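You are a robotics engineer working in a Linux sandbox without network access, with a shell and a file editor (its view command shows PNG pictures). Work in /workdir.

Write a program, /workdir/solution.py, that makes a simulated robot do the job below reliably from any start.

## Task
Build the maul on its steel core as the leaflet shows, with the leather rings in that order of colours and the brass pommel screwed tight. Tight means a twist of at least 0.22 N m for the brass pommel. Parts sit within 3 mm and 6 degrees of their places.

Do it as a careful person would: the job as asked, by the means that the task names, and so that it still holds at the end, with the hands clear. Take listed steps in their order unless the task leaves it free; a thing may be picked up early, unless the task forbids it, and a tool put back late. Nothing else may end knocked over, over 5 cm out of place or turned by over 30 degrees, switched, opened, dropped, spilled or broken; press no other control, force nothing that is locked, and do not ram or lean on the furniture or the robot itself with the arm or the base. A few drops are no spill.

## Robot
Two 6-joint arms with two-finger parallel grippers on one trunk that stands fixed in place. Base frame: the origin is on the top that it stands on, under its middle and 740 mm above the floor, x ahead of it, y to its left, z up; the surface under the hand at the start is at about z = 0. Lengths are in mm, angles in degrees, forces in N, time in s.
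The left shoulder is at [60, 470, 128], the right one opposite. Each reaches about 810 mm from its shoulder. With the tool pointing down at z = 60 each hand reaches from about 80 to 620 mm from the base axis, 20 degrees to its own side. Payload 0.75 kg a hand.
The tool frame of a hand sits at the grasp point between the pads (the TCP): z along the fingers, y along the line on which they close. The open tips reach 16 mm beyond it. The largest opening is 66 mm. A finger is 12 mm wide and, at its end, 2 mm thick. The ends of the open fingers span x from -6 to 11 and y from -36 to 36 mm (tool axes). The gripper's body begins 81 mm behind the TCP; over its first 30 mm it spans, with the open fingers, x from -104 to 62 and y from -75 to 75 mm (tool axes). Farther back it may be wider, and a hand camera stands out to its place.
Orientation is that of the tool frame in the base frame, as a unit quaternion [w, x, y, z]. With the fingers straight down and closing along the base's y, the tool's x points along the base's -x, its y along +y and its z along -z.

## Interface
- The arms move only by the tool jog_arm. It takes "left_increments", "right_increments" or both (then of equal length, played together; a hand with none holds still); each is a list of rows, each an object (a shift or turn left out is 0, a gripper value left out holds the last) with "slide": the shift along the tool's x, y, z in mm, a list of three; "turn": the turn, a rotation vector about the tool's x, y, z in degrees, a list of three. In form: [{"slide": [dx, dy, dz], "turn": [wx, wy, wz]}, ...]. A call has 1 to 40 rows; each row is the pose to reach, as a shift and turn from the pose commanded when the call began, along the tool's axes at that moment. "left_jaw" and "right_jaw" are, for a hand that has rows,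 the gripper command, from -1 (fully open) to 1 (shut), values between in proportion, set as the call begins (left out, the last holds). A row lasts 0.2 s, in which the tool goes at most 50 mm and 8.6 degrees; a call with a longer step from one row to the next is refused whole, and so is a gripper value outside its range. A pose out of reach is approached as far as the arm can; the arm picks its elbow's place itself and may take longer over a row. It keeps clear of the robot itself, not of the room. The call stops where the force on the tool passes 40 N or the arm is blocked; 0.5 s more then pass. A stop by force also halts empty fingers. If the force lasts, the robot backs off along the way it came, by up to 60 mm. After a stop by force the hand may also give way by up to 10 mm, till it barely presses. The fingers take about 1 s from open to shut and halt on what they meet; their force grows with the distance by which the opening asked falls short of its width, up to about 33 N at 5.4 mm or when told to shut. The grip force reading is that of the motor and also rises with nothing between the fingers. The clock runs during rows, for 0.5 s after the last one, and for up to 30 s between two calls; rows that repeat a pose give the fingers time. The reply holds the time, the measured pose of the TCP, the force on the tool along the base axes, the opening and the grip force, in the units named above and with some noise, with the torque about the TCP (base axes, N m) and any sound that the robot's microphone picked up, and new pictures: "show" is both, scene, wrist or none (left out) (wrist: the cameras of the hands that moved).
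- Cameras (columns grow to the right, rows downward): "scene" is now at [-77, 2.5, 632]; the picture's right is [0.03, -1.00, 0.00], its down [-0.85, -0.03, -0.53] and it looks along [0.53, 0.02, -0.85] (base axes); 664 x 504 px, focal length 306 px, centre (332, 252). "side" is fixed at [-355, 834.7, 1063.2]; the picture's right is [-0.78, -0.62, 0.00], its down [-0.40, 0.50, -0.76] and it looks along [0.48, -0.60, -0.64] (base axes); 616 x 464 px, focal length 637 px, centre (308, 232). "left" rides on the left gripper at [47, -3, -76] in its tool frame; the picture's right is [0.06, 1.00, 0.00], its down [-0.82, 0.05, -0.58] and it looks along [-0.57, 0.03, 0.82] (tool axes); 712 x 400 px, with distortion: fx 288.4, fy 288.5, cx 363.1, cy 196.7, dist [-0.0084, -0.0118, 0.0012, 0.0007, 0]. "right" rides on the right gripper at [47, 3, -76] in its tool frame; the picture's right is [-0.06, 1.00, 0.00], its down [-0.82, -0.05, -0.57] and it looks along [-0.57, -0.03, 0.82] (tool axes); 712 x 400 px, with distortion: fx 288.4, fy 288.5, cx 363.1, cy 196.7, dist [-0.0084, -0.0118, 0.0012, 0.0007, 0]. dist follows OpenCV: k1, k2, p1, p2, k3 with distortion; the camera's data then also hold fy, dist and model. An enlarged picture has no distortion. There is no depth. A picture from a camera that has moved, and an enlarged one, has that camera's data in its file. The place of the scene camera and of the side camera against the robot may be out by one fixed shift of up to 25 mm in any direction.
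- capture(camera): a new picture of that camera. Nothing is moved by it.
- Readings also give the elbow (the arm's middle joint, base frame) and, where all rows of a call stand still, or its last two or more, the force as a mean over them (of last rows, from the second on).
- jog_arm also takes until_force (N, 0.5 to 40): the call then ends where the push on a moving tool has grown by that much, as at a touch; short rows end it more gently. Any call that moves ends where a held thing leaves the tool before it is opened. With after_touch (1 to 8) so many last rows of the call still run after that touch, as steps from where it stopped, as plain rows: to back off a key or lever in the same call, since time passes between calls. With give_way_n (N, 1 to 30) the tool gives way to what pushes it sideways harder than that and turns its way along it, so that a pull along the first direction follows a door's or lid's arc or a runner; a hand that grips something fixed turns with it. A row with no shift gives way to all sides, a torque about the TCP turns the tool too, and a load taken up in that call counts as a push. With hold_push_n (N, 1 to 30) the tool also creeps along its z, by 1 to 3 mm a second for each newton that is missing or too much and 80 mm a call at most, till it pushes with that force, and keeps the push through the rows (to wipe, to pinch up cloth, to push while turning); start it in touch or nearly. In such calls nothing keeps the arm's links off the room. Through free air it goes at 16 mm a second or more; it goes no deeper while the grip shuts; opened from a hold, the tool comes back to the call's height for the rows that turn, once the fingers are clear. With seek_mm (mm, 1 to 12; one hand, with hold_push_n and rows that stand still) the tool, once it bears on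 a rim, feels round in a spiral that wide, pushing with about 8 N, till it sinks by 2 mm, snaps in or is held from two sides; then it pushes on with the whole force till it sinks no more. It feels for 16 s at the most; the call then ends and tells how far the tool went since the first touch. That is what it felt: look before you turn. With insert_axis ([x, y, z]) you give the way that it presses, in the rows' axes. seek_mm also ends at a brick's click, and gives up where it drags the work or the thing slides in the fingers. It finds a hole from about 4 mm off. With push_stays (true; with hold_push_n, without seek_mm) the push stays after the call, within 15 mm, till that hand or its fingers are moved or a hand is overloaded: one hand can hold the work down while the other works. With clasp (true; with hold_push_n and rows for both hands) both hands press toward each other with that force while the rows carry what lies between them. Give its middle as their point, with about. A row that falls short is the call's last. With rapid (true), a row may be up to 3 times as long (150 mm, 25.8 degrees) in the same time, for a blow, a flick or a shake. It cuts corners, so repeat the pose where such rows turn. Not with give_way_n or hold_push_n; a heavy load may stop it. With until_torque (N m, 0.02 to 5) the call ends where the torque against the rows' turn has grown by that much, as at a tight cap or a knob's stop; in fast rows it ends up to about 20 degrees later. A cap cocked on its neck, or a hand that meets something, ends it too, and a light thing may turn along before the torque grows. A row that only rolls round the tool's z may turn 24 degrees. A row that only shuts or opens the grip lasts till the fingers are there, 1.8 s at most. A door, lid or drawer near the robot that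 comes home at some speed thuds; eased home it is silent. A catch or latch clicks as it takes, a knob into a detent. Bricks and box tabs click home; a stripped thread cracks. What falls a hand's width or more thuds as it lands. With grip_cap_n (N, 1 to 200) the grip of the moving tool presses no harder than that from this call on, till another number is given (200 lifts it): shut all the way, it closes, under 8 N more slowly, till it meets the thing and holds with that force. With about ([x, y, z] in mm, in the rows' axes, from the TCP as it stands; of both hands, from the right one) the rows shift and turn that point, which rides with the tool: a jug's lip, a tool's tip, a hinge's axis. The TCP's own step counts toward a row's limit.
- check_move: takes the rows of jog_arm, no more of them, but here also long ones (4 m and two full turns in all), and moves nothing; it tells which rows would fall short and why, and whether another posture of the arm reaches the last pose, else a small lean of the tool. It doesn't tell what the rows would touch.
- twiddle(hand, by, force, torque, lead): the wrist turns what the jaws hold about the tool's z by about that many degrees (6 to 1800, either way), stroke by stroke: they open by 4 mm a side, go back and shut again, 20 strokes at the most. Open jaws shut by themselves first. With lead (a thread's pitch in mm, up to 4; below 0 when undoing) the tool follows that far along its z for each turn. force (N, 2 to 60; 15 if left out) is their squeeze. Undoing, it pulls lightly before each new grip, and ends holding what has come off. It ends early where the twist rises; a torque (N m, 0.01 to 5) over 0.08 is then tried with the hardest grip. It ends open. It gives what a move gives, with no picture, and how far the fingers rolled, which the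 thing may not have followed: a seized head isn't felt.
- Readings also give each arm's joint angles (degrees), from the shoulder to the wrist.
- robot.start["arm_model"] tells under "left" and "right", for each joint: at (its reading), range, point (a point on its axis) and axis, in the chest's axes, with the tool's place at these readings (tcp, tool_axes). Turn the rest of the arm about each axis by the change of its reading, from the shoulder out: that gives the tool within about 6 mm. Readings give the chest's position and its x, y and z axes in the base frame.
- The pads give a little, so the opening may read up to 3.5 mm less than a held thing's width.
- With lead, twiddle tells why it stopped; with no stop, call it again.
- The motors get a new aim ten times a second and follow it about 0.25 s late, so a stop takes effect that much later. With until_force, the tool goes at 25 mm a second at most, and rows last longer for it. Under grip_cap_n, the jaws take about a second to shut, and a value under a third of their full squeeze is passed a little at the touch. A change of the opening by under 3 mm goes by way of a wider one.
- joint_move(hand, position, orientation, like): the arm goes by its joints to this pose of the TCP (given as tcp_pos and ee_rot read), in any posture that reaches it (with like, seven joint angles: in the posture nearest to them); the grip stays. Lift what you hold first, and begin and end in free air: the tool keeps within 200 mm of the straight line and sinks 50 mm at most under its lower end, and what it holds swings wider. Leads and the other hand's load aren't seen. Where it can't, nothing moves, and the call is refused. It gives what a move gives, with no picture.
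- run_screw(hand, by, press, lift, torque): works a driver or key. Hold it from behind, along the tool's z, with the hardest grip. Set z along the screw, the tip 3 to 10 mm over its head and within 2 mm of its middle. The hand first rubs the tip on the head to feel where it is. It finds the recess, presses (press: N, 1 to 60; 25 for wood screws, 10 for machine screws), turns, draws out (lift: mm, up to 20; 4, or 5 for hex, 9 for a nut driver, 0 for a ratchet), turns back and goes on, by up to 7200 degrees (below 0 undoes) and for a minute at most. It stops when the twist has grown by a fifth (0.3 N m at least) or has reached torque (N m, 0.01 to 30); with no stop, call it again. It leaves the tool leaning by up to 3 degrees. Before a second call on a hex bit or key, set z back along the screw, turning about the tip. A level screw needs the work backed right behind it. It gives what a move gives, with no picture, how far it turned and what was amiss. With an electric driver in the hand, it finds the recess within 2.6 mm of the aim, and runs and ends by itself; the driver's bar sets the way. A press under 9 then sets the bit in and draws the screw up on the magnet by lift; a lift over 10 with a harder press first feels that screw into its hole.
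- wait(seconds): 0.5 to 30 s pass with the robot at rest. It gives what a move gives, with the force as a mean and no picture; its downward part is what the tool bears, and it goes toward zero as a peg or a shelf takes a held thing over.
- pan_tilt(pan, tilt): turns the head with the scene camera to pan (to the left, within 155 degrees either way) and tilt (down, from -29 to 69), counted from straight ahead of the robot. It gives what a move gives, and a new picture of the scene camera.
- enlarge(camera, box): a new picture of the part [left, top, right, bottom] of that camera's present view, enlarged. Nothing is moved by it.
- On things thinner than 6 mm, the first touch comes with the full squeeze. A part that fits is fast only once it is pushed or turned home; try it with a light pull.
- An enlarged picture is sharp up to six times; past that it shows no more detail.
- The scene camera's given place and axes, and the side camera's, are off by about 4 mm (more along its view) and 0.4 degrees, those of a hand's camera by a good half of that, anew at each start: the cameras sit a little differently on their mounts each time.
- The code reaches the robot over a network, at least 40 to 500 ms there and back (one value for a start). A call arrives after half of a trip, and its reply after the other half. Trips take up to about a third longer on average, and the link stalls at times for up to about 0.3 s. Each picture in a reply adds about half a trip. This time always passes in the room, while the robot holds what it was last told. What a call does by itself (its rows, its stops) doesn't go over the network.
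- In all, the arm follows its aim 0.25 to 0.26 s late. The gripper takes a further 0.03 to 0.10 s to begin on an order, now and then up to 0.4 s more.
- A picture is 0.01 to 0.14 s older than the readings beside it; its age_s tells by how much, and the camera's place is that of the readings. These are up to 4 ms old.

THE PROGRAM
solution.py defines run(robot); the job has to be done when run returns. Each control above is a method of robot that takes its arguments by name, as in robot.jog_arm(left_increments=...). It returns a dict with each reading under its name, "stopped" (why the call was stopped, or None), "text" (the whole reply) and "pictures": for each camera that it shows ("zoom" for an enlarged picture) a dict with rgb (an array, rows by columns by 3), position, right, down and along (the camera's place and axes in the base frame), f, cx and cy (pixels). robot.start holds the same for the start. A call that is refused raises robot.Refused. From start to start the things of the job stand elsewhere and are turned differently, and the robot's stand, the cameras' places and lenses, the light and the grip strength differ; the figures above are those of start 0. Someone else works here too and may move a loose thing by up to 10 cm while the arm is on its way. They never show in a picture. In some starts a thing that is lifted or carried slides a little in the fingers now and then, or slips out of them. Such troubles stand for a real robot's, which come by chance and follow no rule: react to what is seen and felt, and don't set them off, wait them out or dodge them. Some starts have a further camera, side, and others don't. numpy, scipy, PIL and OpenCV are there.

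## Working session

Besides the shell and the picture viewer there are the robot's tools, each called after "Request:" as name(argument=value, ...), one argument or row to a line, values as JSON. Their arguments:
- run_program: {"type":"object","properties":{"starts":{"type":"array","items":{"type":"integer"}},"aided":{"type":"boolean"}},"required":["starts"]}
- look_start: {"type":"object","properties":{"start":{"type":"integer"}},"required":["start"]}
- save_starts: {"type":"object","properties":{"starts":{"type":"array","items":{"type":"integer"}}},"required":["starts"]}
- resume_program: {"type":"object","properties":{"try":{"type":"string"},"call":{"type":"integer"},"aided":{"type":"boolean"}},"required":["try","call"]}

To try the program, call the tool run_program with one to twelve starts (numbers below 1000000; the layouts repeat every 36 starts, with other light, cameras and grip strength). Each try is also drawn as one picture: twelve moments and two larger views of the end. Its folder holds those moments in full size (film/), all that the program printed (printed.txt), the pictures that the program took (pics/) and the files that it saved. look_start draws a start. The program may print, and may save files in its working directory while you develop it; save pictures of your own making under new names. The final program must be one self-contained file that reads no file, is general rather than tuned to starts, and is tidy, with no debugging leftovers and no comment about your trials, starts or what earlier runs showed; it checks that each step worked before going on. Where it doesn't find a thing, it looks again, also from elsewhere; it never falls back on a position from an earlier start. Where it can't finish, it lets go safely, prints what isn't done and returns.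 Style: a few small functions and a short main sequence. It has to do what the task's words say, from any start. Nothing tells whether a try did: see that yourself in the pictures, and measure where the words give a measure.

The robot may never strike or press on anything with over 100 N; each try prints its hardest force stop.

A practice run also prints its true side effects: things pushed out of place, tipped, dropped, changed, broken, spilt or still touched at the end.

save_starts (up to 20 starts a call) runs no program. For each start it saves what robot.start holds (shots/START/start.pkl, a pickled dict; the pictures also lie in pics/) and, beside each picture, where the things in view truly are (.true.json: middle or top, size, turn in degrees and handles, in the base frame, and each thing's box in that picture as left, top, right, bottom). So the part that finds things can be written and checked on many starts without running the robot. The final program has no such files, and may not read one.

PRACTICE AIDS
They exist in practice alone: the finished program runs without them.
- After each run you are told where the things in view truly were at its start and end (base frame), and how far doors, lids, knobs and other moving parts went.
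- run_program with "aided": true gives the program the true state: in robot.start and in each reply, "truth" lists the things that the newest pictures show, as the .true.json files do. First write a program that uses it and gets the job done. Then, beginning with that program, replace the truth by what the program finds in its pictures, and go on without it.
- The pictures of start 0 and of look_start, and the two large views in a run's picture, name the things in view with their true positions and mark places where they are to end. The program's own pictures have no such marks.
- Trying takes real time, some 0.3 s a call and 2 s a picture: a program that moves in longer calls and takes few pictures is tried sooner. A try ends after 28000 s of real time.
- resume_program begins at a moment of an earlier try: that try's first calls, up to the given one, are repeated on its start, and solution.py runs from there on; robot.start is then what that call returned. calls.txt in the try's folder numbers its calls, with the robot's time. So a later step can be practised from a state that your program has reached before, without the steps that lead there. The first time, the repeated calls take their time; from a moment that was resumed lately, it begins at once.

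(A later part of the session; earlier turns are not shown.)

```bash
cd /workdir && wc -l src/*.py && cat src/10_base.py src/20_shapes.py
```

```text
   85 src/10_base.py
  112 src/20_shapes.py
  131 src/30_view.py
   26 src/40_arm.py
  250 src/42_hand.py
  217 src/50_find.py
  320 src/60_work.py
   46 src/90_main.py
 1187 total
"""Builds the stacked leather maul on its steel core.

The head camera reads the leaflet and finds the parts. A hand takes each part,
centres it over the core with two cameras and slides it down. The pommel is
screwed on in strokes round the core. Lengths are in mm, angles in degrees.
"""
import itertools
from dataclasses import dataclass, replace

import cv2
import numpy as np
from scipy.ndimage import median_filter
from scipy.optimize import linear_sum_assignment
from scipy.spatial.transform import Rotation

norm, inv = np.linalg.norm, np.linalg.inv
UP = np.array([0.0, 0.0, 1.0])


class Setback(Exception):
    """A step did not work out."""


# ---------------------------------------------------------------- geometry

def unit(v):
    return v / (norm(v, axis=-1, keepdims=True) + 1e-12)


def frame(place=(0, 0, 0), turn=(0, 0, 0)):
    """4 x 4 poses from places and rotation vectors."""
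    place, turn = np.broadcast_arrays(np.asarray(place, float), np.asarray(turn, float))
    pose = np.tile(np.eye(4), place.shape[:-1] + (1, 1))
    turns = Rotation.from_rotvec(np.radians(turn).reshape(-1, 3))
    pose[..., :3, :3] = turns.as_matrix().reshape(turn.shape + (3,))
    pose[..., :3, 3] = place
    return pose


def spin(axis, angle):
    return frame(turn=np.multiply.outer(angle, np.eye(3)["xyz".index(axis)]))


def at(pose):
    return pose[..., :3, 3]


def axis_of(pose):
    return pose[..., :3, 2]


def turn_of(pose):
    return Rotation.from_matrix(pose[..., :3, :3]).as_rotvec(degrees=True)


def carry(pose, points):
    """Points given in the pose's axes, in base axes."""
    return points @ np.swapaxes(pose[..., :3, :3], -1, -2) + at(pose)[..., None, :]


def nudge(pose, shift=(0, 0, 0), turn=(0, 0, 0)):
    """The pose turned about its own origin and shifted, both in base axes."""
    return frame(at(pose) + shift, turn) @ frame(-at(pose)) @ pose


def between(start, goal, shares):
    return nudge(start, np.outer(shares, at(goal) - at(start)), np.outer(shares, turn_of(goal @ inv(start))))


def swing(a, b):
    """The shortest turn from direction a to direction b."""
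    normal = np.cross(a, b)
    return unit(normal) * np.degrees(np.arctan2(norm(normal), a @ b))


def tilt_between(a, b):
    return norm(swing(axis_of(a), axis_of(b)))


def bearing(v):
    return np.degrees(np.arctan2(v[..., 1], v[..., 0]))


def grid(*ranges):
    return np.array(list(itertools.product(*ranges)), float)


# ------------------------------------------------------------------ shapes

class Turned:
    """A round part: its profile as (radius, height) from below, its bore, and which corners show no edge."""

    def __init__(self, name, profile, bores=(0, 0), either_way=False, smooth=()):
        self.name, self.bores, self.either_way, self.smooth = name, bores, either_way, smooth
        self.profile = np.array(profile, float)
        self.radius, self.half = self.profile.max(axis=0)
        sides = np.diff(self.profile, axis=0)
        self.normals = np.vstack([(0, -1), unit(sides[:, ::-1] * (1, -1)), (0, 1)])
        self.corners = carry(spin("z", np.arange(0, 360, 20)), np.insert(self.profile, 1, 0, axis=1)).reshape(-1, 3)

    def edges(self, eye, count):
        """Points and directions of the edges seen from eye, in the part's axes."""
        angle = (np.arange(count) + 0.5) * 2 * np.pi / count
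        out = np.c_[np.cos(angle), np.sin(angle), 0 * angle]
        along = out[:, [1, 0, 2]] * (-1, 1, 0)
        corners = np.vstack([self.profile[:1], self.profile])
        level = (self.normals * (corners - (0, eye[2]))).sum(axis=1)
        facing = np.outer(self.normals[:, 0], out @ eye) > level[:, None]
        found, size = [], max(self.radius, 10)
        for i, (r, z) in enumerate(self.profile):
            seen = facing[i] ^ facing[i + 1] if i in self.smooth else facing[i] | facing[i + 1]
            seen &= np.diff(np.arange(count + 1) * r // size) > 0
            if i or self.bores[0]:
                found.append((r * out[seen] + z * UP, along[seen]))
        for end in (0, -1):
            if self.bores[end] and facing[end, 0]:
                found.append((self.bores[end] * out[::2] + self.profile[end, 1] * UP, along[::2]))
        for i, (low, high) in enumerate(zip(self.profile, self.profile[1:]), 1):
            cosine = level[i] / (self.normals[i, 0] * norm(eye[:2]) + 1e-9)
            steps = round(norm(high - low) * count / (5 * size))
            if abs(cosine) < 1 and steps:
                for a in np.arctan2(eye[1], eye[0]) + np.arccos(cosine) * np.array([-1, 1]):
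                    plane = np.array([(np.cos(a), np.sin(a), 0), UP])
                    found.append(line(low @ plane, high @ plane, steps))
        return [np.vstack(column) for column in zip(*found)]

    def distance(self, points):
        beside = np.hypot(points[..., 0], points[..., 1]) - self.radius
        beyond = np.maximum(points[..., 2] - self.half, self.profile[0, 1] - points[..., 2])
        return np.where((beside > 0) & (beyond > 0), np.hypot(beside, beyond), np.maximum(beside, beyond))


class Wire:
    """A thing known by its straight edges, given as chains of corners."""

    def __init__(self, name, *chains, box=()):
        self.name, self.box, self.corners = name, np.array(box), grid(*zip(*box))
        self.lines = [pair for chain in chains for pair in itertools.pairwise(np.array(chain, float))]

    def edges(self, eye, count):
        return [np.vstack(column) for column in zip(*(line(a, b, count // 2) for a, b in self.lines))]

    def distance(self, points):
        return np.maximum(self.box[0] - points, points - self.box[1]).max(axis=-1)


class Pile:
    """Round shapes on one axis, each given with its height and with how densely its edges count."""

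    def __init__(self, *layers):
        self.layers = layers

    def edges(self, eye, count):
        found = [(*shape.edges(eye - z * UP, count * density), z) for shape, z, density in self.layers]
        return np.vstack([points + z * UP for points, _, z in found]), np.vstack([ways for _, ways, _ in found])


def line(a, b, count):
    share = (np.arange(count)[:, None] + 0.5) / count
    return a + share * (b - a), np.tile(unit(b - a), (count, 1))


@dataclass(eq=False)
class Thing:
    shape: object
    pose: np.ndarray
    score: float = 0.0
    evidence: float = 0.0
    colour: np.ndarray = None
    doubt: np.ndarray = None


HEAD = Turned("head", [(25, -35), (27, -33), (27, 33), (25, 35)], (5.7, 5.7), True)
GUARD = Turned("brass guard", [(22, -7), (22, 1), (16.5, 7)], (6, 6))
RING = Turned("leather ring", [(16.5, -8.5), (16.5, 8.5)], (5.6, 5.6), True)
FERRULE = Turned("ferrule", [(16.3, -5), (17, -4.3), (17, 4.3), (16.3, 5)], (5.8, 5.8), True, (0, 3))
POMMEL = Turned("brass pommel", [(16.2, -11.2), (18.1, -9.1), (18.1, 3), (16, 7.1), (7.4, 11.2)], (4.5, 0), smooth=(3, 4))
FINGER_EDGES = [(12, 44.5, -4), (7, 39.3, 16)], [(7, 33.2, 16), (-2, 33.2, 16), (-10, 35.7, -4)]
FINGERS = Wire("fingertips", *(np.multiply(chain, (1, side, 1)) for chain in FINGER_EDGES for side in (-1, 1)))
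BOARD = Wire("board", [(-110, -300, 0), (110, -300, 0), (110, 300, 0), (-110, 300, 0), (-110, -300, 0)],
             [(-110, -300, -12), (-110, 300, -12)], box=[(-110, -300, -12), (110, 300, 0)])
LEAFLET = Wire("leaflet", [(-210, 0, 0), (210, 0, 0), (210, 300, 0), (-210, 300, 0), (-210, 0, 0)],
               box=[(-210, -10, -150), (210, 300, 0)])
HAND_BOXES = [Wire("gripper", box=[(-40, -77, -240), (64, 77, -70)]),
              Wire("motor", box=[(-112, -24, -145), (0, 24, -85)]),
              Wire("fingers", box=[(-15, -45, -70), (20, 45, 16)])]
BOARD_TOP, SEAT, TIP_HEIGHT = 12, 24, 231


def core_end(length):
    """So much of the core's upper end."""
    profile = [(r, z) for r, z in ((5, -17.8), (3.9, -13.8), (3.9, -2.3), (3, 0)) if z > 1 - length]
    return Turned("core", [(profile[0][0], -length)] + profile, smooth=range(len(profile)))


def column(place, radius, top):
    return Thing(Turned("column", [(radius, -top), (radius, 0)]), frame((place[0], place[1], top)))
```

```bash
cd /workdir && cat src/30_view.py src/40_arm.py
```

```text
# ------------------------------------------------------------------ seeing

class View:
    """A picture, the pose of its camera and its colour gradients."""

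    def __init__(self, rgb, pose, focal, centre):
        self.rgb, self.pose, self.focal, self.centre = rgb, pose, focal, np.asarray(centre)
        self.size = np.array(rgb.shape[1::-1])
        tone = cv2.GaussianBlur(rgb.astype(np.float32), (0, 0), 0.9)
        self.slopes = [cv2.Sobel(tone, -1, *way) / 8 for way in ((1, 0), (0, 1))]
        self.light = cv2.blur(tone, (5, 5)) + 40

    def shrunk(self, factor):
        rgb = cv2.resize(self.rgb, None, fx=factor, fy=factor, interpolation=cv2.INTER_AREA)
        return View(rgb, self.pose, self.focal * factor, self.centre * factor)

    def depth(self, points):
        return (points - at(self.pose)) @ axis_of(self.pose)

    def pixels(self, points):
        local = (points - at(self.pose)) @ self.pose[:3, :3]
        return self.centre - 0.5 + self.focal * local[..., :2] / np.maximum(local[..., 2:], 1)

    def colours(self, points):
        return sample(self.rgb, self.pixels(points))

    def outline(self, thing, count=60):
        """The thing's edge points in this picture, their pixels and their normals there."""
        points, ways = thing.shape.edges(carry(inv(thing.pose), at(self.pose))[0], count)
        points, ahead = carry(thing.pose, points), carry(thing.pose, points + 0.1 * ways)
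        pixels = self.pixels(points)
        normals = unit(self.pixels(ahead) - pixels)[:, ::-1] * (-1, 1)
        return points, pixels, normals

    def covered(self, things, grown=0):
        """Which pixels the things cover, with a margin of so many mm."""
        mask = np.zeros(self.rgb.shape[:2], np.uint8)
        for thing in things:
            hull = cv2.convexHull(np.clip(self.pixels(carry(thing.pose, thing.shape.corners)), -1e4, 1e4).astype(np.int32))
            margin = abs(grown) * self.focal / max(self.depth(at(thing.pose)), 100)
            cv2.fillConvexPoly(mask, hull, 1)
            cv2.polylines(mask, [hull], True, int(grown >= 0), int(2 * margin) + 1)
        return mask > 0

    def without(self, things):
        """This view, blind to all edges where it shows the things."""
        self.slopes = [slope * ~self.covered(things, 2)[..., None] for slope in self.slopes]
        return self

    def contrast(self, pixels, normals, light):
        """From 0 to 1, how clear an edge crosses each pixel square to its normal."""
        du, dv = (sample(slope, pixels) / light for slope in self.slopes)
        nu, nv = normals[..., :1].astype(np.float32), normals[..., 1:].astype(np.float32)
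        excess = np.maximum(norm(du * nu + dv * nv, axis=-1) - 1.5 * norm(du * nv - dv * nu, axis=-1), 0)
        return excess / (excess + 0.015)


def sample(image, pixels):
    grid = pixels.astype(np.float32).reshape(len(pixels), -1, 2)
    return cv2.remap(image, grid, None, cv2.INTER_LINEAR).reshape(*pixels.shape[:-1], -1)


def search(view, guesses, reach, grain):
    """Each guess slid across the picture to its best match, best first.

    reach is how far it may slide and grain the size of a step, both in mm.
    """
    depth = view.depth(at(guesses[0].pose))
    view = view.shrunk(min(1, depth / view.focal / grain))
    span = int(reach * view.focal / depth) + 1
    grid = np.dstack(np.meshgrid(*map(np.arange, view.size)))
    angles = np.arange(12) * np.pi / 12
    maps = np.array([np.pad(view.contrast(grid, np.array([np.cos(a), np.sin(a)]), 2 * view.light), 2 * span + 1) for a in angles])
    windows = np.lib.stride_tricks.sliding_window_view(maps, (2 * span + 1,) * 2, axis=(1, 2))
    found = []
    for guess in guesses:
        _, pixels, normals = view.outline(guess, 32)
        u, v = np.clip(np.round(pixels) + span + 1, 0, view.size + 2 * span + 1).astype(int).T
        scores = windows[np.round(bearing(normals) / 15).astype(int) % 12, v, u].mean(axis=0)
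        _, score, _, best = cv2.minMaxLoc(scores)
        shift = view.pose[:3, :2] @ (np.array(best) - span) * view.depth(at(guess.pose)) / view.focal
        found.append(replace(guess, pose=nudge(guess.pose, shift), score=score))
    return sorted(found, key=lambda thing: -thing.score)


def edge_offsets(view, thing, reach):
    """For each edge point: its pixel's rates with the pose, the offset to the nearest edge, and a weight."""
    points, pixels, normals = view.outline(thing)
    steps = np.linspace(-reach, reach, 25)
    light = np.maximum(sample(view.light, pixels[:, None]), 40)
    contrast = view.contrast(pixels[:, None] + steps[:, None] * normals[:, None], normals[:, None], light)
    peaks = contrast[:, 1:-1] * (contrast[:, 1:-1] >= np.maximum(contrast[:, 2:], contrast[:, :-2]))
    peaks *= np.exp(-0.7 * (steps[1:-1] / reach) ** 2)
    offsets = steps[1 + peaks.argmax(axis=1)]
    moves = [*np.eye(3), *(np.radians(np.cross(a, points - at(thing.pose))) for a in np.eye(3))]
    rates = np.array([((view.pixels(points + 0.01 * m) - pixels) * normals).sum(axis=1) * 100 for m in moves]).T
    inside = ((pixels > 0) & (pixels < view.size)).all(axis=1)
    return rates[inside], offsets[inside], peaks.max(axis=1)[inside]


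def fit(view, thing, place_doubt, turn_doubt, first_reach=8):
    """The thing moved until its outline lies on the edges in the view, which are at first sought within so many pixels."""
    stiffness, total = 3 / np.r_[np.ones(3) * place_doubt, np.ones(3) * turn_doubt] ** 2, np.zeros(6)
    for reach in (*np.geomspace(first_reach, 2, 5), 2):
        rates, offsets, weights = edge_offsets(view, thing, reach)
        step = np.zeros(6)
        for spread in reach / np.array([1.5, 2, 3]):
            trust = weights / (1 + ((offsets - rates @ step) / spread) ** 2) ** 2
            doubt = inv(rates.T * trust @ rates + np.diag(stiffness))
            step = doubt @ (rates.T * trust @ offsets - stiffness * total)
        total += step
        score = weights[abs(offsets - rates @ step) < 1.2].sum() / max(len(weights), 40)
        thing = replace(thing, pose=nudge(thing.pose, step[:3], step[3:]), score=score, doubt=3 * doubt)
    return thing


def best(things):
    return max(things, key=lambda thing: thing.score)


def as_far_as(view, thing, point):
    """The thing, moved along the line of sight until it is as far away as the point."""
    return at_depths(view, thing, [norm(point - at(view.pose)) - norm(at(thing.pose) - at(view.pose))])[0]


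def at_depths(view, thing, shifts):
    """Copies of the thing, moved along the line of sight."""
    sight = unit(at(thing.pose) - at(view.pose))
    return [replace(thing, pose=nudge(thing.pose, sight * shift)) for shift in shifts]


# -------------------------------------------------------------------- arms

UPPER_ARM, FOREARM, WRIST_TO_TCP, ELBOW_KINK = 305.9, 300.0, 199.75, 11.23


def arm_pose(shoulder, joints):
    """The tool's pose at these joint angles."""
    q = np.moveaxis(joints, -1, 0)
    return (frame(shoulder) @ spin("z", q[0]) @ spin("y", q[1] + ELBOW_KINK) @ frame(UPPER_ARM * UP)
            @ spin("y", q[2] - ELBOW_KINK) @ frame(FOREARM * UP)
            @ spin("z", q[3]) @ spin("y", q[4]) @ spin("z", q[5]) @ frame(WRIST_TO_TCP * UP))


def arm_joints(shoulder, pose):
    """The joint angles for this tool pose, elbow up; beyond its reach the arm is straight."""
    wrist = at(pose) - WRIST_TO_TCP * axis_of(pose) - shoulder
    cosine = ((wrist ** 2).sum(axis=-1) - UPPER_ARM ** 2 - FOREARM ** 2) / (2 * UPPER_ARM * FOREARM)
    bend = np.arccos(np.clip(cosine, -1, 1))
    lean = (np.arctan2(norm(wrist[..., :2], axis=-1), wrist[..., 2])
            - np.arctan2(FOREARM * np.sin(bend), UPPER_ARM + FOREARM * np.cos(bend)))
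    rest = inv(spin("z", bearing(wrist)) @ spin("y", np.degrees(lean + bend))) @ pose
    return np.stack([bearing(wrist), np.degrees(lean) - ELBOW_KINK, np.degrees(bend) + ELBOW_KINK,
                     bearing(axis_of(rest)), np.degrees(np.arccos(np.clip(rest[..., 2, 2], -1, 1))),
                     bearing(rest[..., 2, :2] * (-1, 1))], axis=-1)
```

```bash
cd /workdir && cat src/42_hand.py
```

```text
JOINT_RANGE = np.array([(-150, -60, 30, -140, 12, -165), (150, 65, 168, 140, 120, 165)])
FRICTION = np.array([(-0.13, -1.15, -0.75, -0.2, -0.45, -0.2),  # by how much a joint trails its aim, either way
                     (0.13, 0.8, 0.2, 0.2, 0.05, 0.2)])
DROOP = np.array([0, 0.2, 0, 0, 2.3, 0])
OPEN, PAD = 66, np.array([2.5, 0, 4])


def hand_hull(opening):
    """Points on the skin of a hand, in its tool axes."""
    parts = [grid((-24, 0, 24), np.linspace(-77, 77, 9), (-80, -108)),
             grid((-35, 0, 35), (-35, 0, 35), (-130, -160, -190, -220)),
             grid((44, 64), (-11, 11), (-94, -80)), grid([55], (-11, 11), [-71])]
    parts += [grid([x], (-22, 0, 22), [z]) for x, z in
              ((-36, -84), (-42, -112), (-60, -112), (-78, -102), (-97, -90), (-112, -118), (-75, -140))]
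    for back in (0, 8, 16, 28, 41, 56, 71, 86):
        wide, outer = min(6 + 0.31 * back, 28), opening / 2 + min(3 + 0.35 * back, 26)
        inner = opening / 2 + 0.1 * back
        parts.append(grid(PAD[0] + np.array([-wide, 0, wide]), (-outer, -inner, inner, outer), [16 - back]))
    return np.vstack(parts)


def camera_pose(picture):
    pose = np.eye(4)
    pose[:3] = np.transpose([picture[key] for key in ("right", "down", "along", "position")])
    return pose


class Rig:
    """The robot and its newest readings."""

    def __init__(self, robot):
        self.robot, self.readings = robot, dict(robot.start)

    def call(self, control, **arguments):
        reply = getattr(self.robot, control)(**arguments)
        self.readings.update(reply)
        return reply

    def close_up(self, camera, pose, fix, point, radius):
        """An enlarged view of all within radius of the point. fix takes the camera's given pose to its true one."""
        lens = self.robot.start["pictures"][camera]
        size = np.array(lens["rgb"].shape[1::-1])
        local = carry(inv(fix @ pose), point)[0]
        half = size / 2 * np.clip(2 * radius * lens["f"] / abs(local[2]) / size[1], 1 / 6, 1)
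        middle = np.clip((lens["cx"], lens["cy"]) + lens["f"] * local[:2] / local[2], half, size - half)
        zoom = self.call("enlarge", camera=camera, box=np.r_[middle - half, middle + half].tolist())["pictures"]["zoom"]
        return View(zoom["rgb"], fix @ camera_pose(zoom), zoom["f"], (zoom["cx"], zoom["cy"]))


class Head:
    """The scene camera. fix takes its given pose to its true one."""

    def __init__(self, rig):
        self.rig, self.fix = rig, np.eye(4)
        self.given = self.pan = None

    def turn(self, pan):
        if pan != self.pan:
            self.pan, self.given = pan, camera_pose(self.rig.call("pan_tilt", pan=pan, tilt=54)["pictures"]["scene"])

    def look(self, point, radius):
        return self.rig.close_up("scene", self.given, self.fix, point, radius)


class Hand:
    """One arm. Its joints truly stand off their readings by a sag, which it learns from what it sees."""

    def __init__(self, rig, side):
        self.rig, self.side, self.sign = rig, side, 1 if side == "left" else -1
        self.shoulder = np.add(rig.readings["chest position"], rig.readings["arm_model"][side]["point"][1])
        self.lens = inv(self.read_pose()) @ camera_pose(rig.readings["pictures"][side])
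        self.lens_fix, self.sags, self.friction = np.eye(4), [], FRICTION
        self.opening, self.load, self.source = OPEN, None, None
        self.aim_afresh()
        if np.allclose(self.aim[:3, :3], np.diag([-1, 1, -1]), atol=0.03):
            self.aim[:3, :3] = np.diag([-1, 1, -1])

    def aim_afresh(self):
        self.aim, self.plan = self.read_pose(), self.joints(self.read_pose())
        self.lead = np.zeros(6)

    def reading(self, name):
        return np.array(self.rig.readings[f"{self.side}_{name}"])

    def read_pose(self):
        joints = np.delete(self.reading("joint angles"), 2) * (-self.sign, 1, 1, -self.sign, 1, -self.sign)
        pose = arm_pose(self.shoulder, joints)
        return nudge(pose, self.reading("tcp_pos") - at(pose))

    def sag(self, joints):
        """The sag in this posture, from the nearest postures in which it was learnt."""
        if not self.sags:
            return DROOP
        postures, sags = np.moveaxis(self.sags, 1, 0)
        return np.average(sags, axis=0, weights=(9 + ((postures - joints) ** 2).sum(axis=1)) ** -2.0)

    def true_joints(self, read):
        return read + self.sag(read + self.sag(read))

    def joints(self, pose=None):
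        return self.true_joints(self.joints(self.read_pose())) if pose is None else arm_joints(self.shoulder, pose)

    def pose(self, joints=None):
        return arm_pose(self.shoulder, self.joints() if joints is None else joints)

    def planned(self):
        return self.pose(self.true_joints(self.plan))

    def held(self):
        return replace(self.load, pose=self.pose() @ self.load.pose)

    def look(self, point, radius):
        read = self.read_pose()
        return self.rig.close_up(self.side, read @ self.lens, self.pose() @ self.lens_fix @ inv(read), point, radius)

    def learn_sag(self, seen, true, tilt_doubt=0.5):
        """Corrects the sag so that the thing that the hand has seen comes to lie at its true pose."""
        joints, relative = self.joints(), inv(self.pose()) @ seen.pose
        spread, noise = np.diag([1, 1, 1, 2, 2, 2]), np.diag([0.01] * 3 + [tilt_doubt ** 2] * 3)
        noise[3:, 3:] += 4 * seen.doubt[3:, 3:]
        for _ in range(2):
            poses = self.pose(joints + np.vstack([np.zeros(6), 0.1 * np.eye(6)])) @ relative
            misses = np.c_[at(true) - at(poses), np.degrees(np.cross(axis_of(poses), axis_of(true)))]
            rates = 10 * (misses[0] - misses[1:]).T
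            joints = joints + spread @ rates.T @ np.linalg.solve(rates @ spread @ rates.T + noise, misses[0])
            noise[3:, 3:] *= 100
        self.sags = [entry for entry in self.sags if norm(entry[0] - joints) > 18]
        self.sags.append((joints, joints - self.joints(self.read_pose())))

    def jog(self, steps, opening, options):
        """Sends these steps as rows. Tells whether they were run to the end."""
        if opening is not None:
            self.opening, options = opening, {**options, f"{self.side}_jaw": float(1 - 2 * opening / OPEN)}
        rows = [{"slide": at(step).tolist(), "turn": turn_of(step).tolist()} for step in steps]
        stopped = self.rig.call("jog_arm", **{f"{self.side}_increments": rows}, **options)["stopped"]
        self.aim = self.aim @ steps[-1]
        if stopped:
            self.aim_afresh()
        if self.load and self.reading("gripper_width") < 6:
            lost, self.load = self.load, None
            raise Setback(f"the {lost.shape.name} slipped out of the fingers")
        return not stopped

    def grip(self, opening):
        """Opens or shuts the fingers where the hand is. Returns the width between them."""
        self.load = None
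        self.jog([np.eye(4)], opening, {})
        return float(self.reading("gripper_width"))

    def play(self, path, opening=None, ahead=6, **options):
        """Runs through these joint angles, each joint aimed ahead by its friction. Tells whether it got through."""
        aims = [self.aim]
        for joints in np.clip(path, *JOINT_RANGE):
            joints = joints - self.sag(joints)
            self.lead, self.plan = np.clip(self.lead + ahead * (joints - self.plan), *self.friction), joints
            step = inv(aims[-1]) @ self.pose(joints + self.lead)
            count = int(max(norm(at(step)) / 49, norm(turn_of(step)) / 8.3)) + 1
            aims += [aims[-1] @ frame(at(step) * k / count, turn_of(step) * k / count) for k in range(1, count + 1)]
        return all(self.jog(inv(self.aim) @ aims[k:k + 40], opening, options) for k in range(1, len(aims), 40))

    def slide(self, goal, step=12, **options):
        start = self.planned()
        count = int(max(norm(at(goal) - at(start)), 5 * norm(turn_of(goal @ inv(start)))) / step) + 1
        return self.play(self.joints(between(start, goal, np.arange(1, count + 1) / count)), **options)

    def shove(self, shift, step=8):
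        """Shifts the aim without turning it at all, which is the most exact way to make a short move."""
        count = int(norm(shift) / step) + 1
        aims = nudge(self.aim, np.outer(np.arange(1, count + 3).clip(max=count) / count, shift))
        self.plan = self.joints(aims[-1]) - self.lead
        return self.jog(inv(self.aim) @ aims, None, {})

    def take_stock(self, before=None):
        """Plans on from where the joints stand. Their trail since they left the angles before tells their friction."""
        joints = self.joints(self.read_pose())
        pushed = self.lead == self.friction
        self.plan, self.lead = joints, np.clip(self.plan + self.lead - joints, -4, 4)
        ways, width = np.array([[-1], [1]]), FRICTION[1] - FRICTION[0]
        edges = self.friction
        if before is not None:
            moved = ways * (joints - before) > 0.04
            edges = np.where(pushed, self.lead + 0.05 * ways * width * ~moved, edges)
            edges = np.where(ways * (joints - before) > 0.25, self.lead, edges)
        self.friction = self.lead + ways * np.clip(ways * (edges - self.lead), 0, width)

    def settle(self, goal, within, shares=(0.5, 0.7), point=PAD):
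        """Closes in on the goal in ever shorter steps, till this point of the tool is within so many mm of its place."""
        for share in (*shares, 1, 1, 1, 0):
            miss = (carry(goal, point) - carry(self.pose(), point))[0]
            if norm(miss / within) < 1 or not share:
                return norm(miss / within) < 3
            before = self.joints(self.read_pose())
            if not (self.slide(nudge(goal, (share - 1) * miss), 8) if norm(miss) > 15 else self.shove(share * miss)):
                return False
            self.take_stock(before)

    def hull(self):
        if self.load is None:
            return hand_hull(max(self.opening, 40))
        return np.vstack([hand_hull(2 * self.load.shape.radius), carry(self.load.pose, self.load.shape.corners)])

    def clearance(self, joints, hull, obstacles):
        """How far the hand and forearm stay from all obstacles; below 0 also where a joint is out of range."""
        poses = self.pose(joints)
        elbow = frame(self.shoulder) @ spin("z", joints[..., 0]) @ spin("y", joints[..., 1] + ELBOW_KINK)
        elbow, wrist = carry(elbow, UPPER_ARM * UP[None]), carry(poses, -WRIST_TO_TCP * UP[None])
        points = np.concatenate([carry(poses, hull), wrist + np.linspace(0, 1, 12)[:, None] * (elbow - wrist)], -2)
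        margins = np.r_[np.clip(0.08 * (16 - hull[:, 2]), 0, 12), [45] * 12]
        gaps = points[..., 2]
        for thing in obstacles:
            gaps = np.minimum(gaps, thing.shape.distance((points - at(thing.pose)) @ thing.pose[:3, :3]))
        in_range = ((joints > JOINT_RANGE[0]) & (joints < JOINT_RANGE[1])).all(axis=-1)
        return np.where(in_range, (gaps - margins).min(axis=-1), -99)

    def by_joints(self, start, end):
        poses = self.pose(np.linspace(start, end, 6))
        steps = inv(poses[:-1]) @ poses[1:]
        count = int(5 * max(norm(at(steps), axis=1).max() / 18, norm(turn_of(steps), axis=1).max() / 3.6)) + 1
        return np.linspace(start, end, count + 1)[1:]

    def route(self, goal, obstacles):
        """Joint angles that lead to the goal by the shortest detour that keeps clear of the obstacles."""
        start, end, hull = self.true_joints(self.plan), self.joints(goal), self.hull()
        rng = np.random.default_rng(0)
        vias = (start + rng.uniform(0, 1, (400, 1)) * (end - start)
                + rng.normal(0, (12, 15, 15, 8, 15, 8), (400, 6)) * np.linspace(0, 2, 400)[:, None])
        choice = (-12, None)
        for via in vias[self.clearance(vias, hull, obstacles) > 0][:120]:
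            path = np.vstack([self.by_joints(start, via), self.by_joints(via, end)])
            gaps = self.clearance(np.clip(path, *JOINT_RANGE + [[0.1], [-0.1]]), hull, obstacles)
            rise = 3 * np.arange(len(path))
            spare = (gaps - np.minimum(25, np.minimum(gaps[0] + rise, gaps[-1] + rise[::-1]))).min()
            choice = max(choice, (spare, path), key=lambda entry: entry[0])
            if spare > -2:
                break
        if choice[1] is None:
            raise Setback(f"the {self.side} hand finds no clear way")
        return choice[1]

    def travel(self, goal, obstacles, opening=None):
        """Goes to the goal round the obstacles, and once more slowly if it is stopped."""
        for pace in (2, 1):
            if abs(self.joints(goal) - self.joints()).max() < 3 and opening in (None, self.opening):
                return
            path, self.friction = self.route(goal, obstacles), (self.friction + FRICTION) / 2
            if self.play([path[0], *path[pace:-2:pace], *path[-2:], path[-1]], opening):
                return self.take_stock()
        raise Setback(f"the {self.side} hand is held up")
```

```bash
cd /workdir && cat src/50_find.py
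```

```text
# ----------------------------------------------------------------- finding

STEPS = [HEAD, GUARD] + 6 * [RING] + [FERRULE, POMMEL]
DRAWN_AT = [(-80, 208), (0, 226), (80, 226), (160, 226), (-160, 139), (-80, 139), (0, 137), (80, 137), (160, 142), (-160, 53)]
PRINT_CURVE = (-1.6, -1.3, -0.95, -0.6, 0), (-1.42, -0.74, -0.3, -0.1, 0.05)  # from printed tones to real ones
HUES = np.array([(1, 0, 0.12), (-1, 1, 0.12), (0, -1, 0.12)])  # from tones to redness, yellowness and lightness
WOOD = np.array([0.13, 0.24, -0.01])
ATTITUDES = [spin("z", turn) @ spin("y", tilt) for tilt in range(0, 181, 15)
             for turn in np.linspace(0, 360, int(23.9 * np.sin(np.radians(tilt))) + 1, endpoint=False)]


def height_of(step):
    """The height of the stack before that step."""
    return SEAT + sum(2 * shape.half for shape in STEPS[:step])


def find(view, thing, reach, tilt_doubt):
    """The thing in this view, within reach of where it is expected and tilted by about tilt_doubt at most."""
    across = view.pose[:3, 0], np.cross(view.pose[:3, 0], axis_of(thing.pose))
    depths = np.linspace(-1, 1, 7) * (0.4 * reach + 0.03 * view.depth(at(thing.pose)))
    tilts = grid(*2 * [(-tilt_doubt, 0, tilt_doubt) if tilt_doubt > 1 else (0,)]) @ across
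    guesses = [guess for pose in nudge(thing.pose, turn=tilts) for guess in at_depths(view, replace(thing, pose=pose), depths)]
    found = [fit(view, match, 20, tilt_doubt) for match in search(view, guesses, reach, 0.5)[:16]]
    return max(found, key=lambda seen: seen.score - 0.02 * (tilt_between(seen.pose, thing.pose) / tilt_doubt) ** 2)


def find_sheet(head, shape, poses, radius):
    """The board or the leaflet, near any of the poses. The head turns about until it shows."""
    for pan in (0, 35, -35):
        head.turn(pan)
        view = head.look(carry(head.given, 500 * UP)[0], 600)
        matches = search(view, [Thing(shape, pose) for pose in poses], 40, 5)[:8]
        rough = best(fit(view, match, 30, (0.5, 0.5, 10), 5) for match in matches)
        view = head.look(carry(rough.pose, shape.box.mean(axis=0) * (1, 1, 0))[0], radius)
        matches = search(view, at_depths(view, rough, range(-20, 21, 5)), 10, 1.5)[:4]
        sheet = best(fit(view, match, 30, (0.5, 0.5, 10), 5) for match in matches)
        if sheet.score > 0.6:
            return sheet, view
    raise Setback(f"the {shape.name} is not to be seen")


def find_board(head):
    """The board. Its level top and the foot of the head's own pole tell where the scene camera truly is."""
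    poses = [frame((x, y, BOARD_TOP), turn * UP) for x, y, turn in grid(range(210, 491, 40), range(-240, 241, 60), range(-12, 13, 4))]
    board, _ = find_sheet(head, BOARD, poses, 330)
    head.fix = frame((*at(board.pose)[:2], BOARD_TOP), swing(axis_of(board.pose), UP)) @ frame(-at(board.pose))
    foot = column((1.4, 0), 51.5, 30)
    view = head.look(at(foot.pose), 100)
    seen = fit(view, search(view, [foot], 35, 1)[0], 20, 0.1)
    if seen.score < 0.4:
        raise Setback("the scene camera does not show the foot of its pole")
    seen, = at_depths(view, seen, [at(seen.pose)[2] - at(foot.pose)[2]])
    head.fix = frame((at(foot.pose) - at(seen.pose)) * (1, 1, 0)) @ head.fix
    return replace(board, pose=head.fix @ board.pose)


def tones(pixels):
    return np.log(pixels + 12.0)


def mid_tone(pixels):
    return tones(np.median(pixels.reshape(-1, 3), axis=0))


def read_leaflet(head):
    """The leaflet, and the colour in which it draws the part of each step."""
    poses = [frame((x, y, 6), (turn - 90) * UP) @ spin("x", 60)
             for x, y, turn in grid(range(360, 681, 40), range(-660, 661, 60), range(-15, 16, 5))]
    leaflet, view = find_sheet(head, LEAFLET, poses, 230)
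    patch = grid(np.r_[-9:-4, 5:10], range(-2, 3), [0])
    inks, paper = (np.array([mid_tone(view.colours(carry(leaflet.pose, patch + (x - aside, y, 0)))) for x, y in DRAWN_AT])
                   for aside in (0, 26))
    return leaflet, np.interp(inks - paper, *PRINT_CURVE) @ HUES


def at_rest(view, part, board):
    """The part, moved along the line of sight until it rests on the board or on the mat."""
    up = axis_of(part.pose)[2]
    lowest = at(part.pose)[2] + (part.shape.profile @ (-norm(axis_of(part.pose)[:2]), up)).min()
    low, high = at_depths(view, part, (np.array([0, BOARD_TOP]) - lowest) / unit(at(part.pose) - at(view.pose))[2])
    margin = 25 if 0.17 < abs(up) < 0.985 else -3
    return high if (abs(at(inv(board.pose) @ high.pose)) < BOARD.box[1] - margin)[:2].all() else low


def evidence(view, part, board):
    """How much speaks for the part: the length of edge that it explains, less for an unlikely way to lie."""
    up, beside = axis_of(part.pose)[2], (abs(at(inv(board.pose) @ part.pose)) - BOARD.box[1])[:2].max()
    unlikely = (0.17 < abs(up) < 0.985 and abs(beside - 8) > 20) + (up < 0.6 and part.shape is not HEAD)
    return (part.score - 0.2 - 0.07 * unlikely) * len(view.outline(part, 32)[0]) * part.shape.radius / 5


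def match_shape(view, spot, shape, chart):
    """The best match of the shape at the spot, however it may lie."""
    board = chart.board
    guesses = [at_rest(view, Thing(shape, frame(spot) @ attitude), board)
               for attitude in ATTITUDES if attitude[2, 2] > -0.1 or not shape.either_way]
    matches = search(view, guesses, max(shape.radius, shape.half), shape.radius / 14)[:30]
    matches.sort(key=lambda part: -evidence(view, replace(part, score=part.score + 0.1), board) * chart.filling(part))
    found = [at_rest(view, fit(view, at_rest(view, match, board), 3, 20, shape.radius / 2), board) for match in matches[:8]]
    for part in found:
        part.evidence = evidence(view, part, board) * chart.filling(part)
    part = max(found, key=lambda part: part.evidence)
    if axis_of(part.pose)[2] > 0.99:
        part = at_rest(view, replace(part, pose=frame(at(part.pose))), board)
    return replace(part, colour=mid_tone(view.rgb[view.covered([part])]) @ HUES - chart.white)


class Chart(View):
    """A view turned square to the board, 2 mm a pixel. odd tells how unlike wood or mat each pixel is."""

    def __init__(self, view, board, margin, hiding):
        self.board, self.corner = board, board.pose @ frame(BOARD.box[1] + (margin, margin, 0)) @ spin("z", -90) @ spin("x", 180)
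        rows, columns = BOARD.box[1, :2] + margin
        places = self.place(np.dstack(np.meshgrid(range(columns), range(rows))))
        eye = carry(inv(self.corner), at(view.pose))[0]
        super().__init__(cv2.GaussianBlur(view.colours(places), (0, 0), 0.6), self.corner @ frame(eye), -eye[2] / 2, eye[:2] / 2)
        self.shown = (sample(np.ones(view.rgb.shape[:2]), view.pixels(places))[..., 0] > 0.99) & ~self.covered(hiding, 3)
        colours, wood = tones(self.rgb) @ HUES, (slice(margin // 2, -margin // 2),) * 2
        self.white = np.median(colours[wood][self.shown[wood]], axis=0) - WOOD
        stripes = np.median(np.where(self.shown[..., None], colours, self.white + WOOD)[wood], axis=1, keepdims=True)
        rest = colours[wood] - stripes
        rest -= median_filter(rest * (norm(rest, axis=-1, keepdims=True) < 0.22), (1, 45, 1))
        odd = colours[..., 0] - np.percentile(colours[self.shown, 0], 20)
        odd[wood] = 2.5 * norm(rest, axis=-1)
        self.odd = cv2.morphologyEx(np.clip(odd - 0.08, 0, 0.4) * self.shown, cv2.MORPH_OPEN, np.ones((4, 4)))

    def place(self, pixels):
        return carry(self.corner, np.insert(2 * pixels + 1.0, 2, 0, axis=-1))

    def filling(self, part):
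        """From 0 to 1, how well odd pixels fill the part."""
        inside = self.covered([part])
        return np.sqrt(np.minimum(8 * self.odd[inside], 1).sum() / (1 + np.where(self.shown, 1, 0.3)[inside].sum()))


class Bench:
    """What is known of the robot, of the loose parts and of the stack on the core."""

    def __init__(self, head, hands):
        self.head, self.hands = head, hands
        self.board = find_board(head)
        self.leaflet, self.colours = read_leaflet(head)
        self.tip = np.r_[at(self.board.pose)[:2], TIP_HEIGHT]
        self.finds, self.stack = [], []

    @property
    def top(self):
        return height_of(len(self.stack))

    def other(self, hand):
        return self.hands[hand is self.hands[0]]

    def upright(self):
        return [column(self.tip, 5, TIP_HEIGHT), *self.stack]

    def fixtures(self, hands):
        columns = [(self.tip, 43, SEAT), ((-10, 0), 65, 200)]
        columns += [(hand.shoulder, *size) for hand in self.hands for size in ((108, 15), (65, 170))]
        return [*(column(*sizes) for sizes in columns), *self.upright(),
                *(Thing(box, hand.pose()) for hand in hands for box in HAND_BOXES)]

    def obstacles(self, hand):
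        return [self.board, self.leaflet, *self.fixtures([self.other(hand)]), *self.loose().values()]

    def merit(self, find, step):
        """Above 0 where the find may be the part for that step."""
        part, wanted = find[STEPS[step]], self.colours[step]
        return np.log(max(part.evidence, 1) / 14) - 4 * norm(part.colour - wanted) / (1 + 1.5 * norm(wanted[:2]))

    def loose(self):
        """The parts found so far, by their steps. A find holds the best match of each shape at one spot."""
        steps = range(len(self.stack), len(STEPS))
        merits = np.array([self.merit(find, step) for step in steps for find in self.finds]).reshape(len(steps), len(self.finds))
        pairs = zip(*linear_sum_assignment(merits.clip(0), maximize=True))
        return {steps[i]: self.finds[k][STEPS[steps[i]]] for i, k in pairs if merits[i, k] > 0}

    def forget(self, part):
        self.finds = [find for find in self.finds if part not in find.values()]

    def survey(self, camera, margin):
        """Forgets the parts that are gone, and looks closely at all else that lies within margin of the board."""
        view, steps = camera.look(at(self.board.pose), 280 + margin), range(len(self.stack), len(STEPS))
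        chart = Chart(view, self.board, margin, [self.leaflet, *self.fixtures(self.hands)])
        for part in self.loose().values():
            inside = chart.covered([part])
            if chart.shown[inside].sum() > 0.7 * inside.sum() and fit(view, part, 2, 2, 3).score < 0.55 * part.score:
                self.forget(part)
        unexplained = chart.odd * ~chart.covered(self.loose().values(), 7)
        for _ in range(25):
            _, strength, _, pixel = cv2.minMaxLoc(cv2.GaussianBlur(unexplained, (0, 0), 5, borderType=cv2.BORDER_CONSTANT))
            if strength < 0.04:
                break
            spot = chart.place(np.array(pixel))[0]
            close = camera.look(spot, 50).without(self.upright())
            find = {shape: match_shape(close, spot, shape, chart) for shape in set(STEPS[steps[0]:])}
            step = max(steps, key=lambda step: self.merit(find, step))
            inside = chart.covered([find[STEPS[step]]], 7)
            if self.merit(find, step) > 0 and unexplained[inside].sum() > 0.5 * chart.odd[inside].sum():
                self.finds.append(find)
                unexplained[inside] = 0
            cv2.circle(unexplained, pixel, 11, 0, -1)

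    def shows_stacked(self, camera, step):
        """Whether this camera shows the part of that step in its place on the core."""
        place = Thing(STEPS[step], frame((*self.tip[:2], height_of(step) + STEPS[step].half)))
        view = camera.look(at(place.pose), place.shape.half + 40)
        seen = as_far_as(view, find(view, place, 10, 1), at(place.pose))
        return seen.score > 0.4 and norm(at(seen.pose) - at(place.pose)) < (10 if place.shape is POMMEL else 5)

    def check_stack(self):
        """Adds the next part to the known stack if it sits there. Tells whether it does."""
        step = len(self.stack)
        if any(self.shows_stacked(camera, step) for camera in (self.head, *self.hands)):
            self.stack.append(Thing(STEPS[step], frame((*self.tip[:2], height_of(step) + STEPS[step].half))))
        return len(self.stack) > step
```

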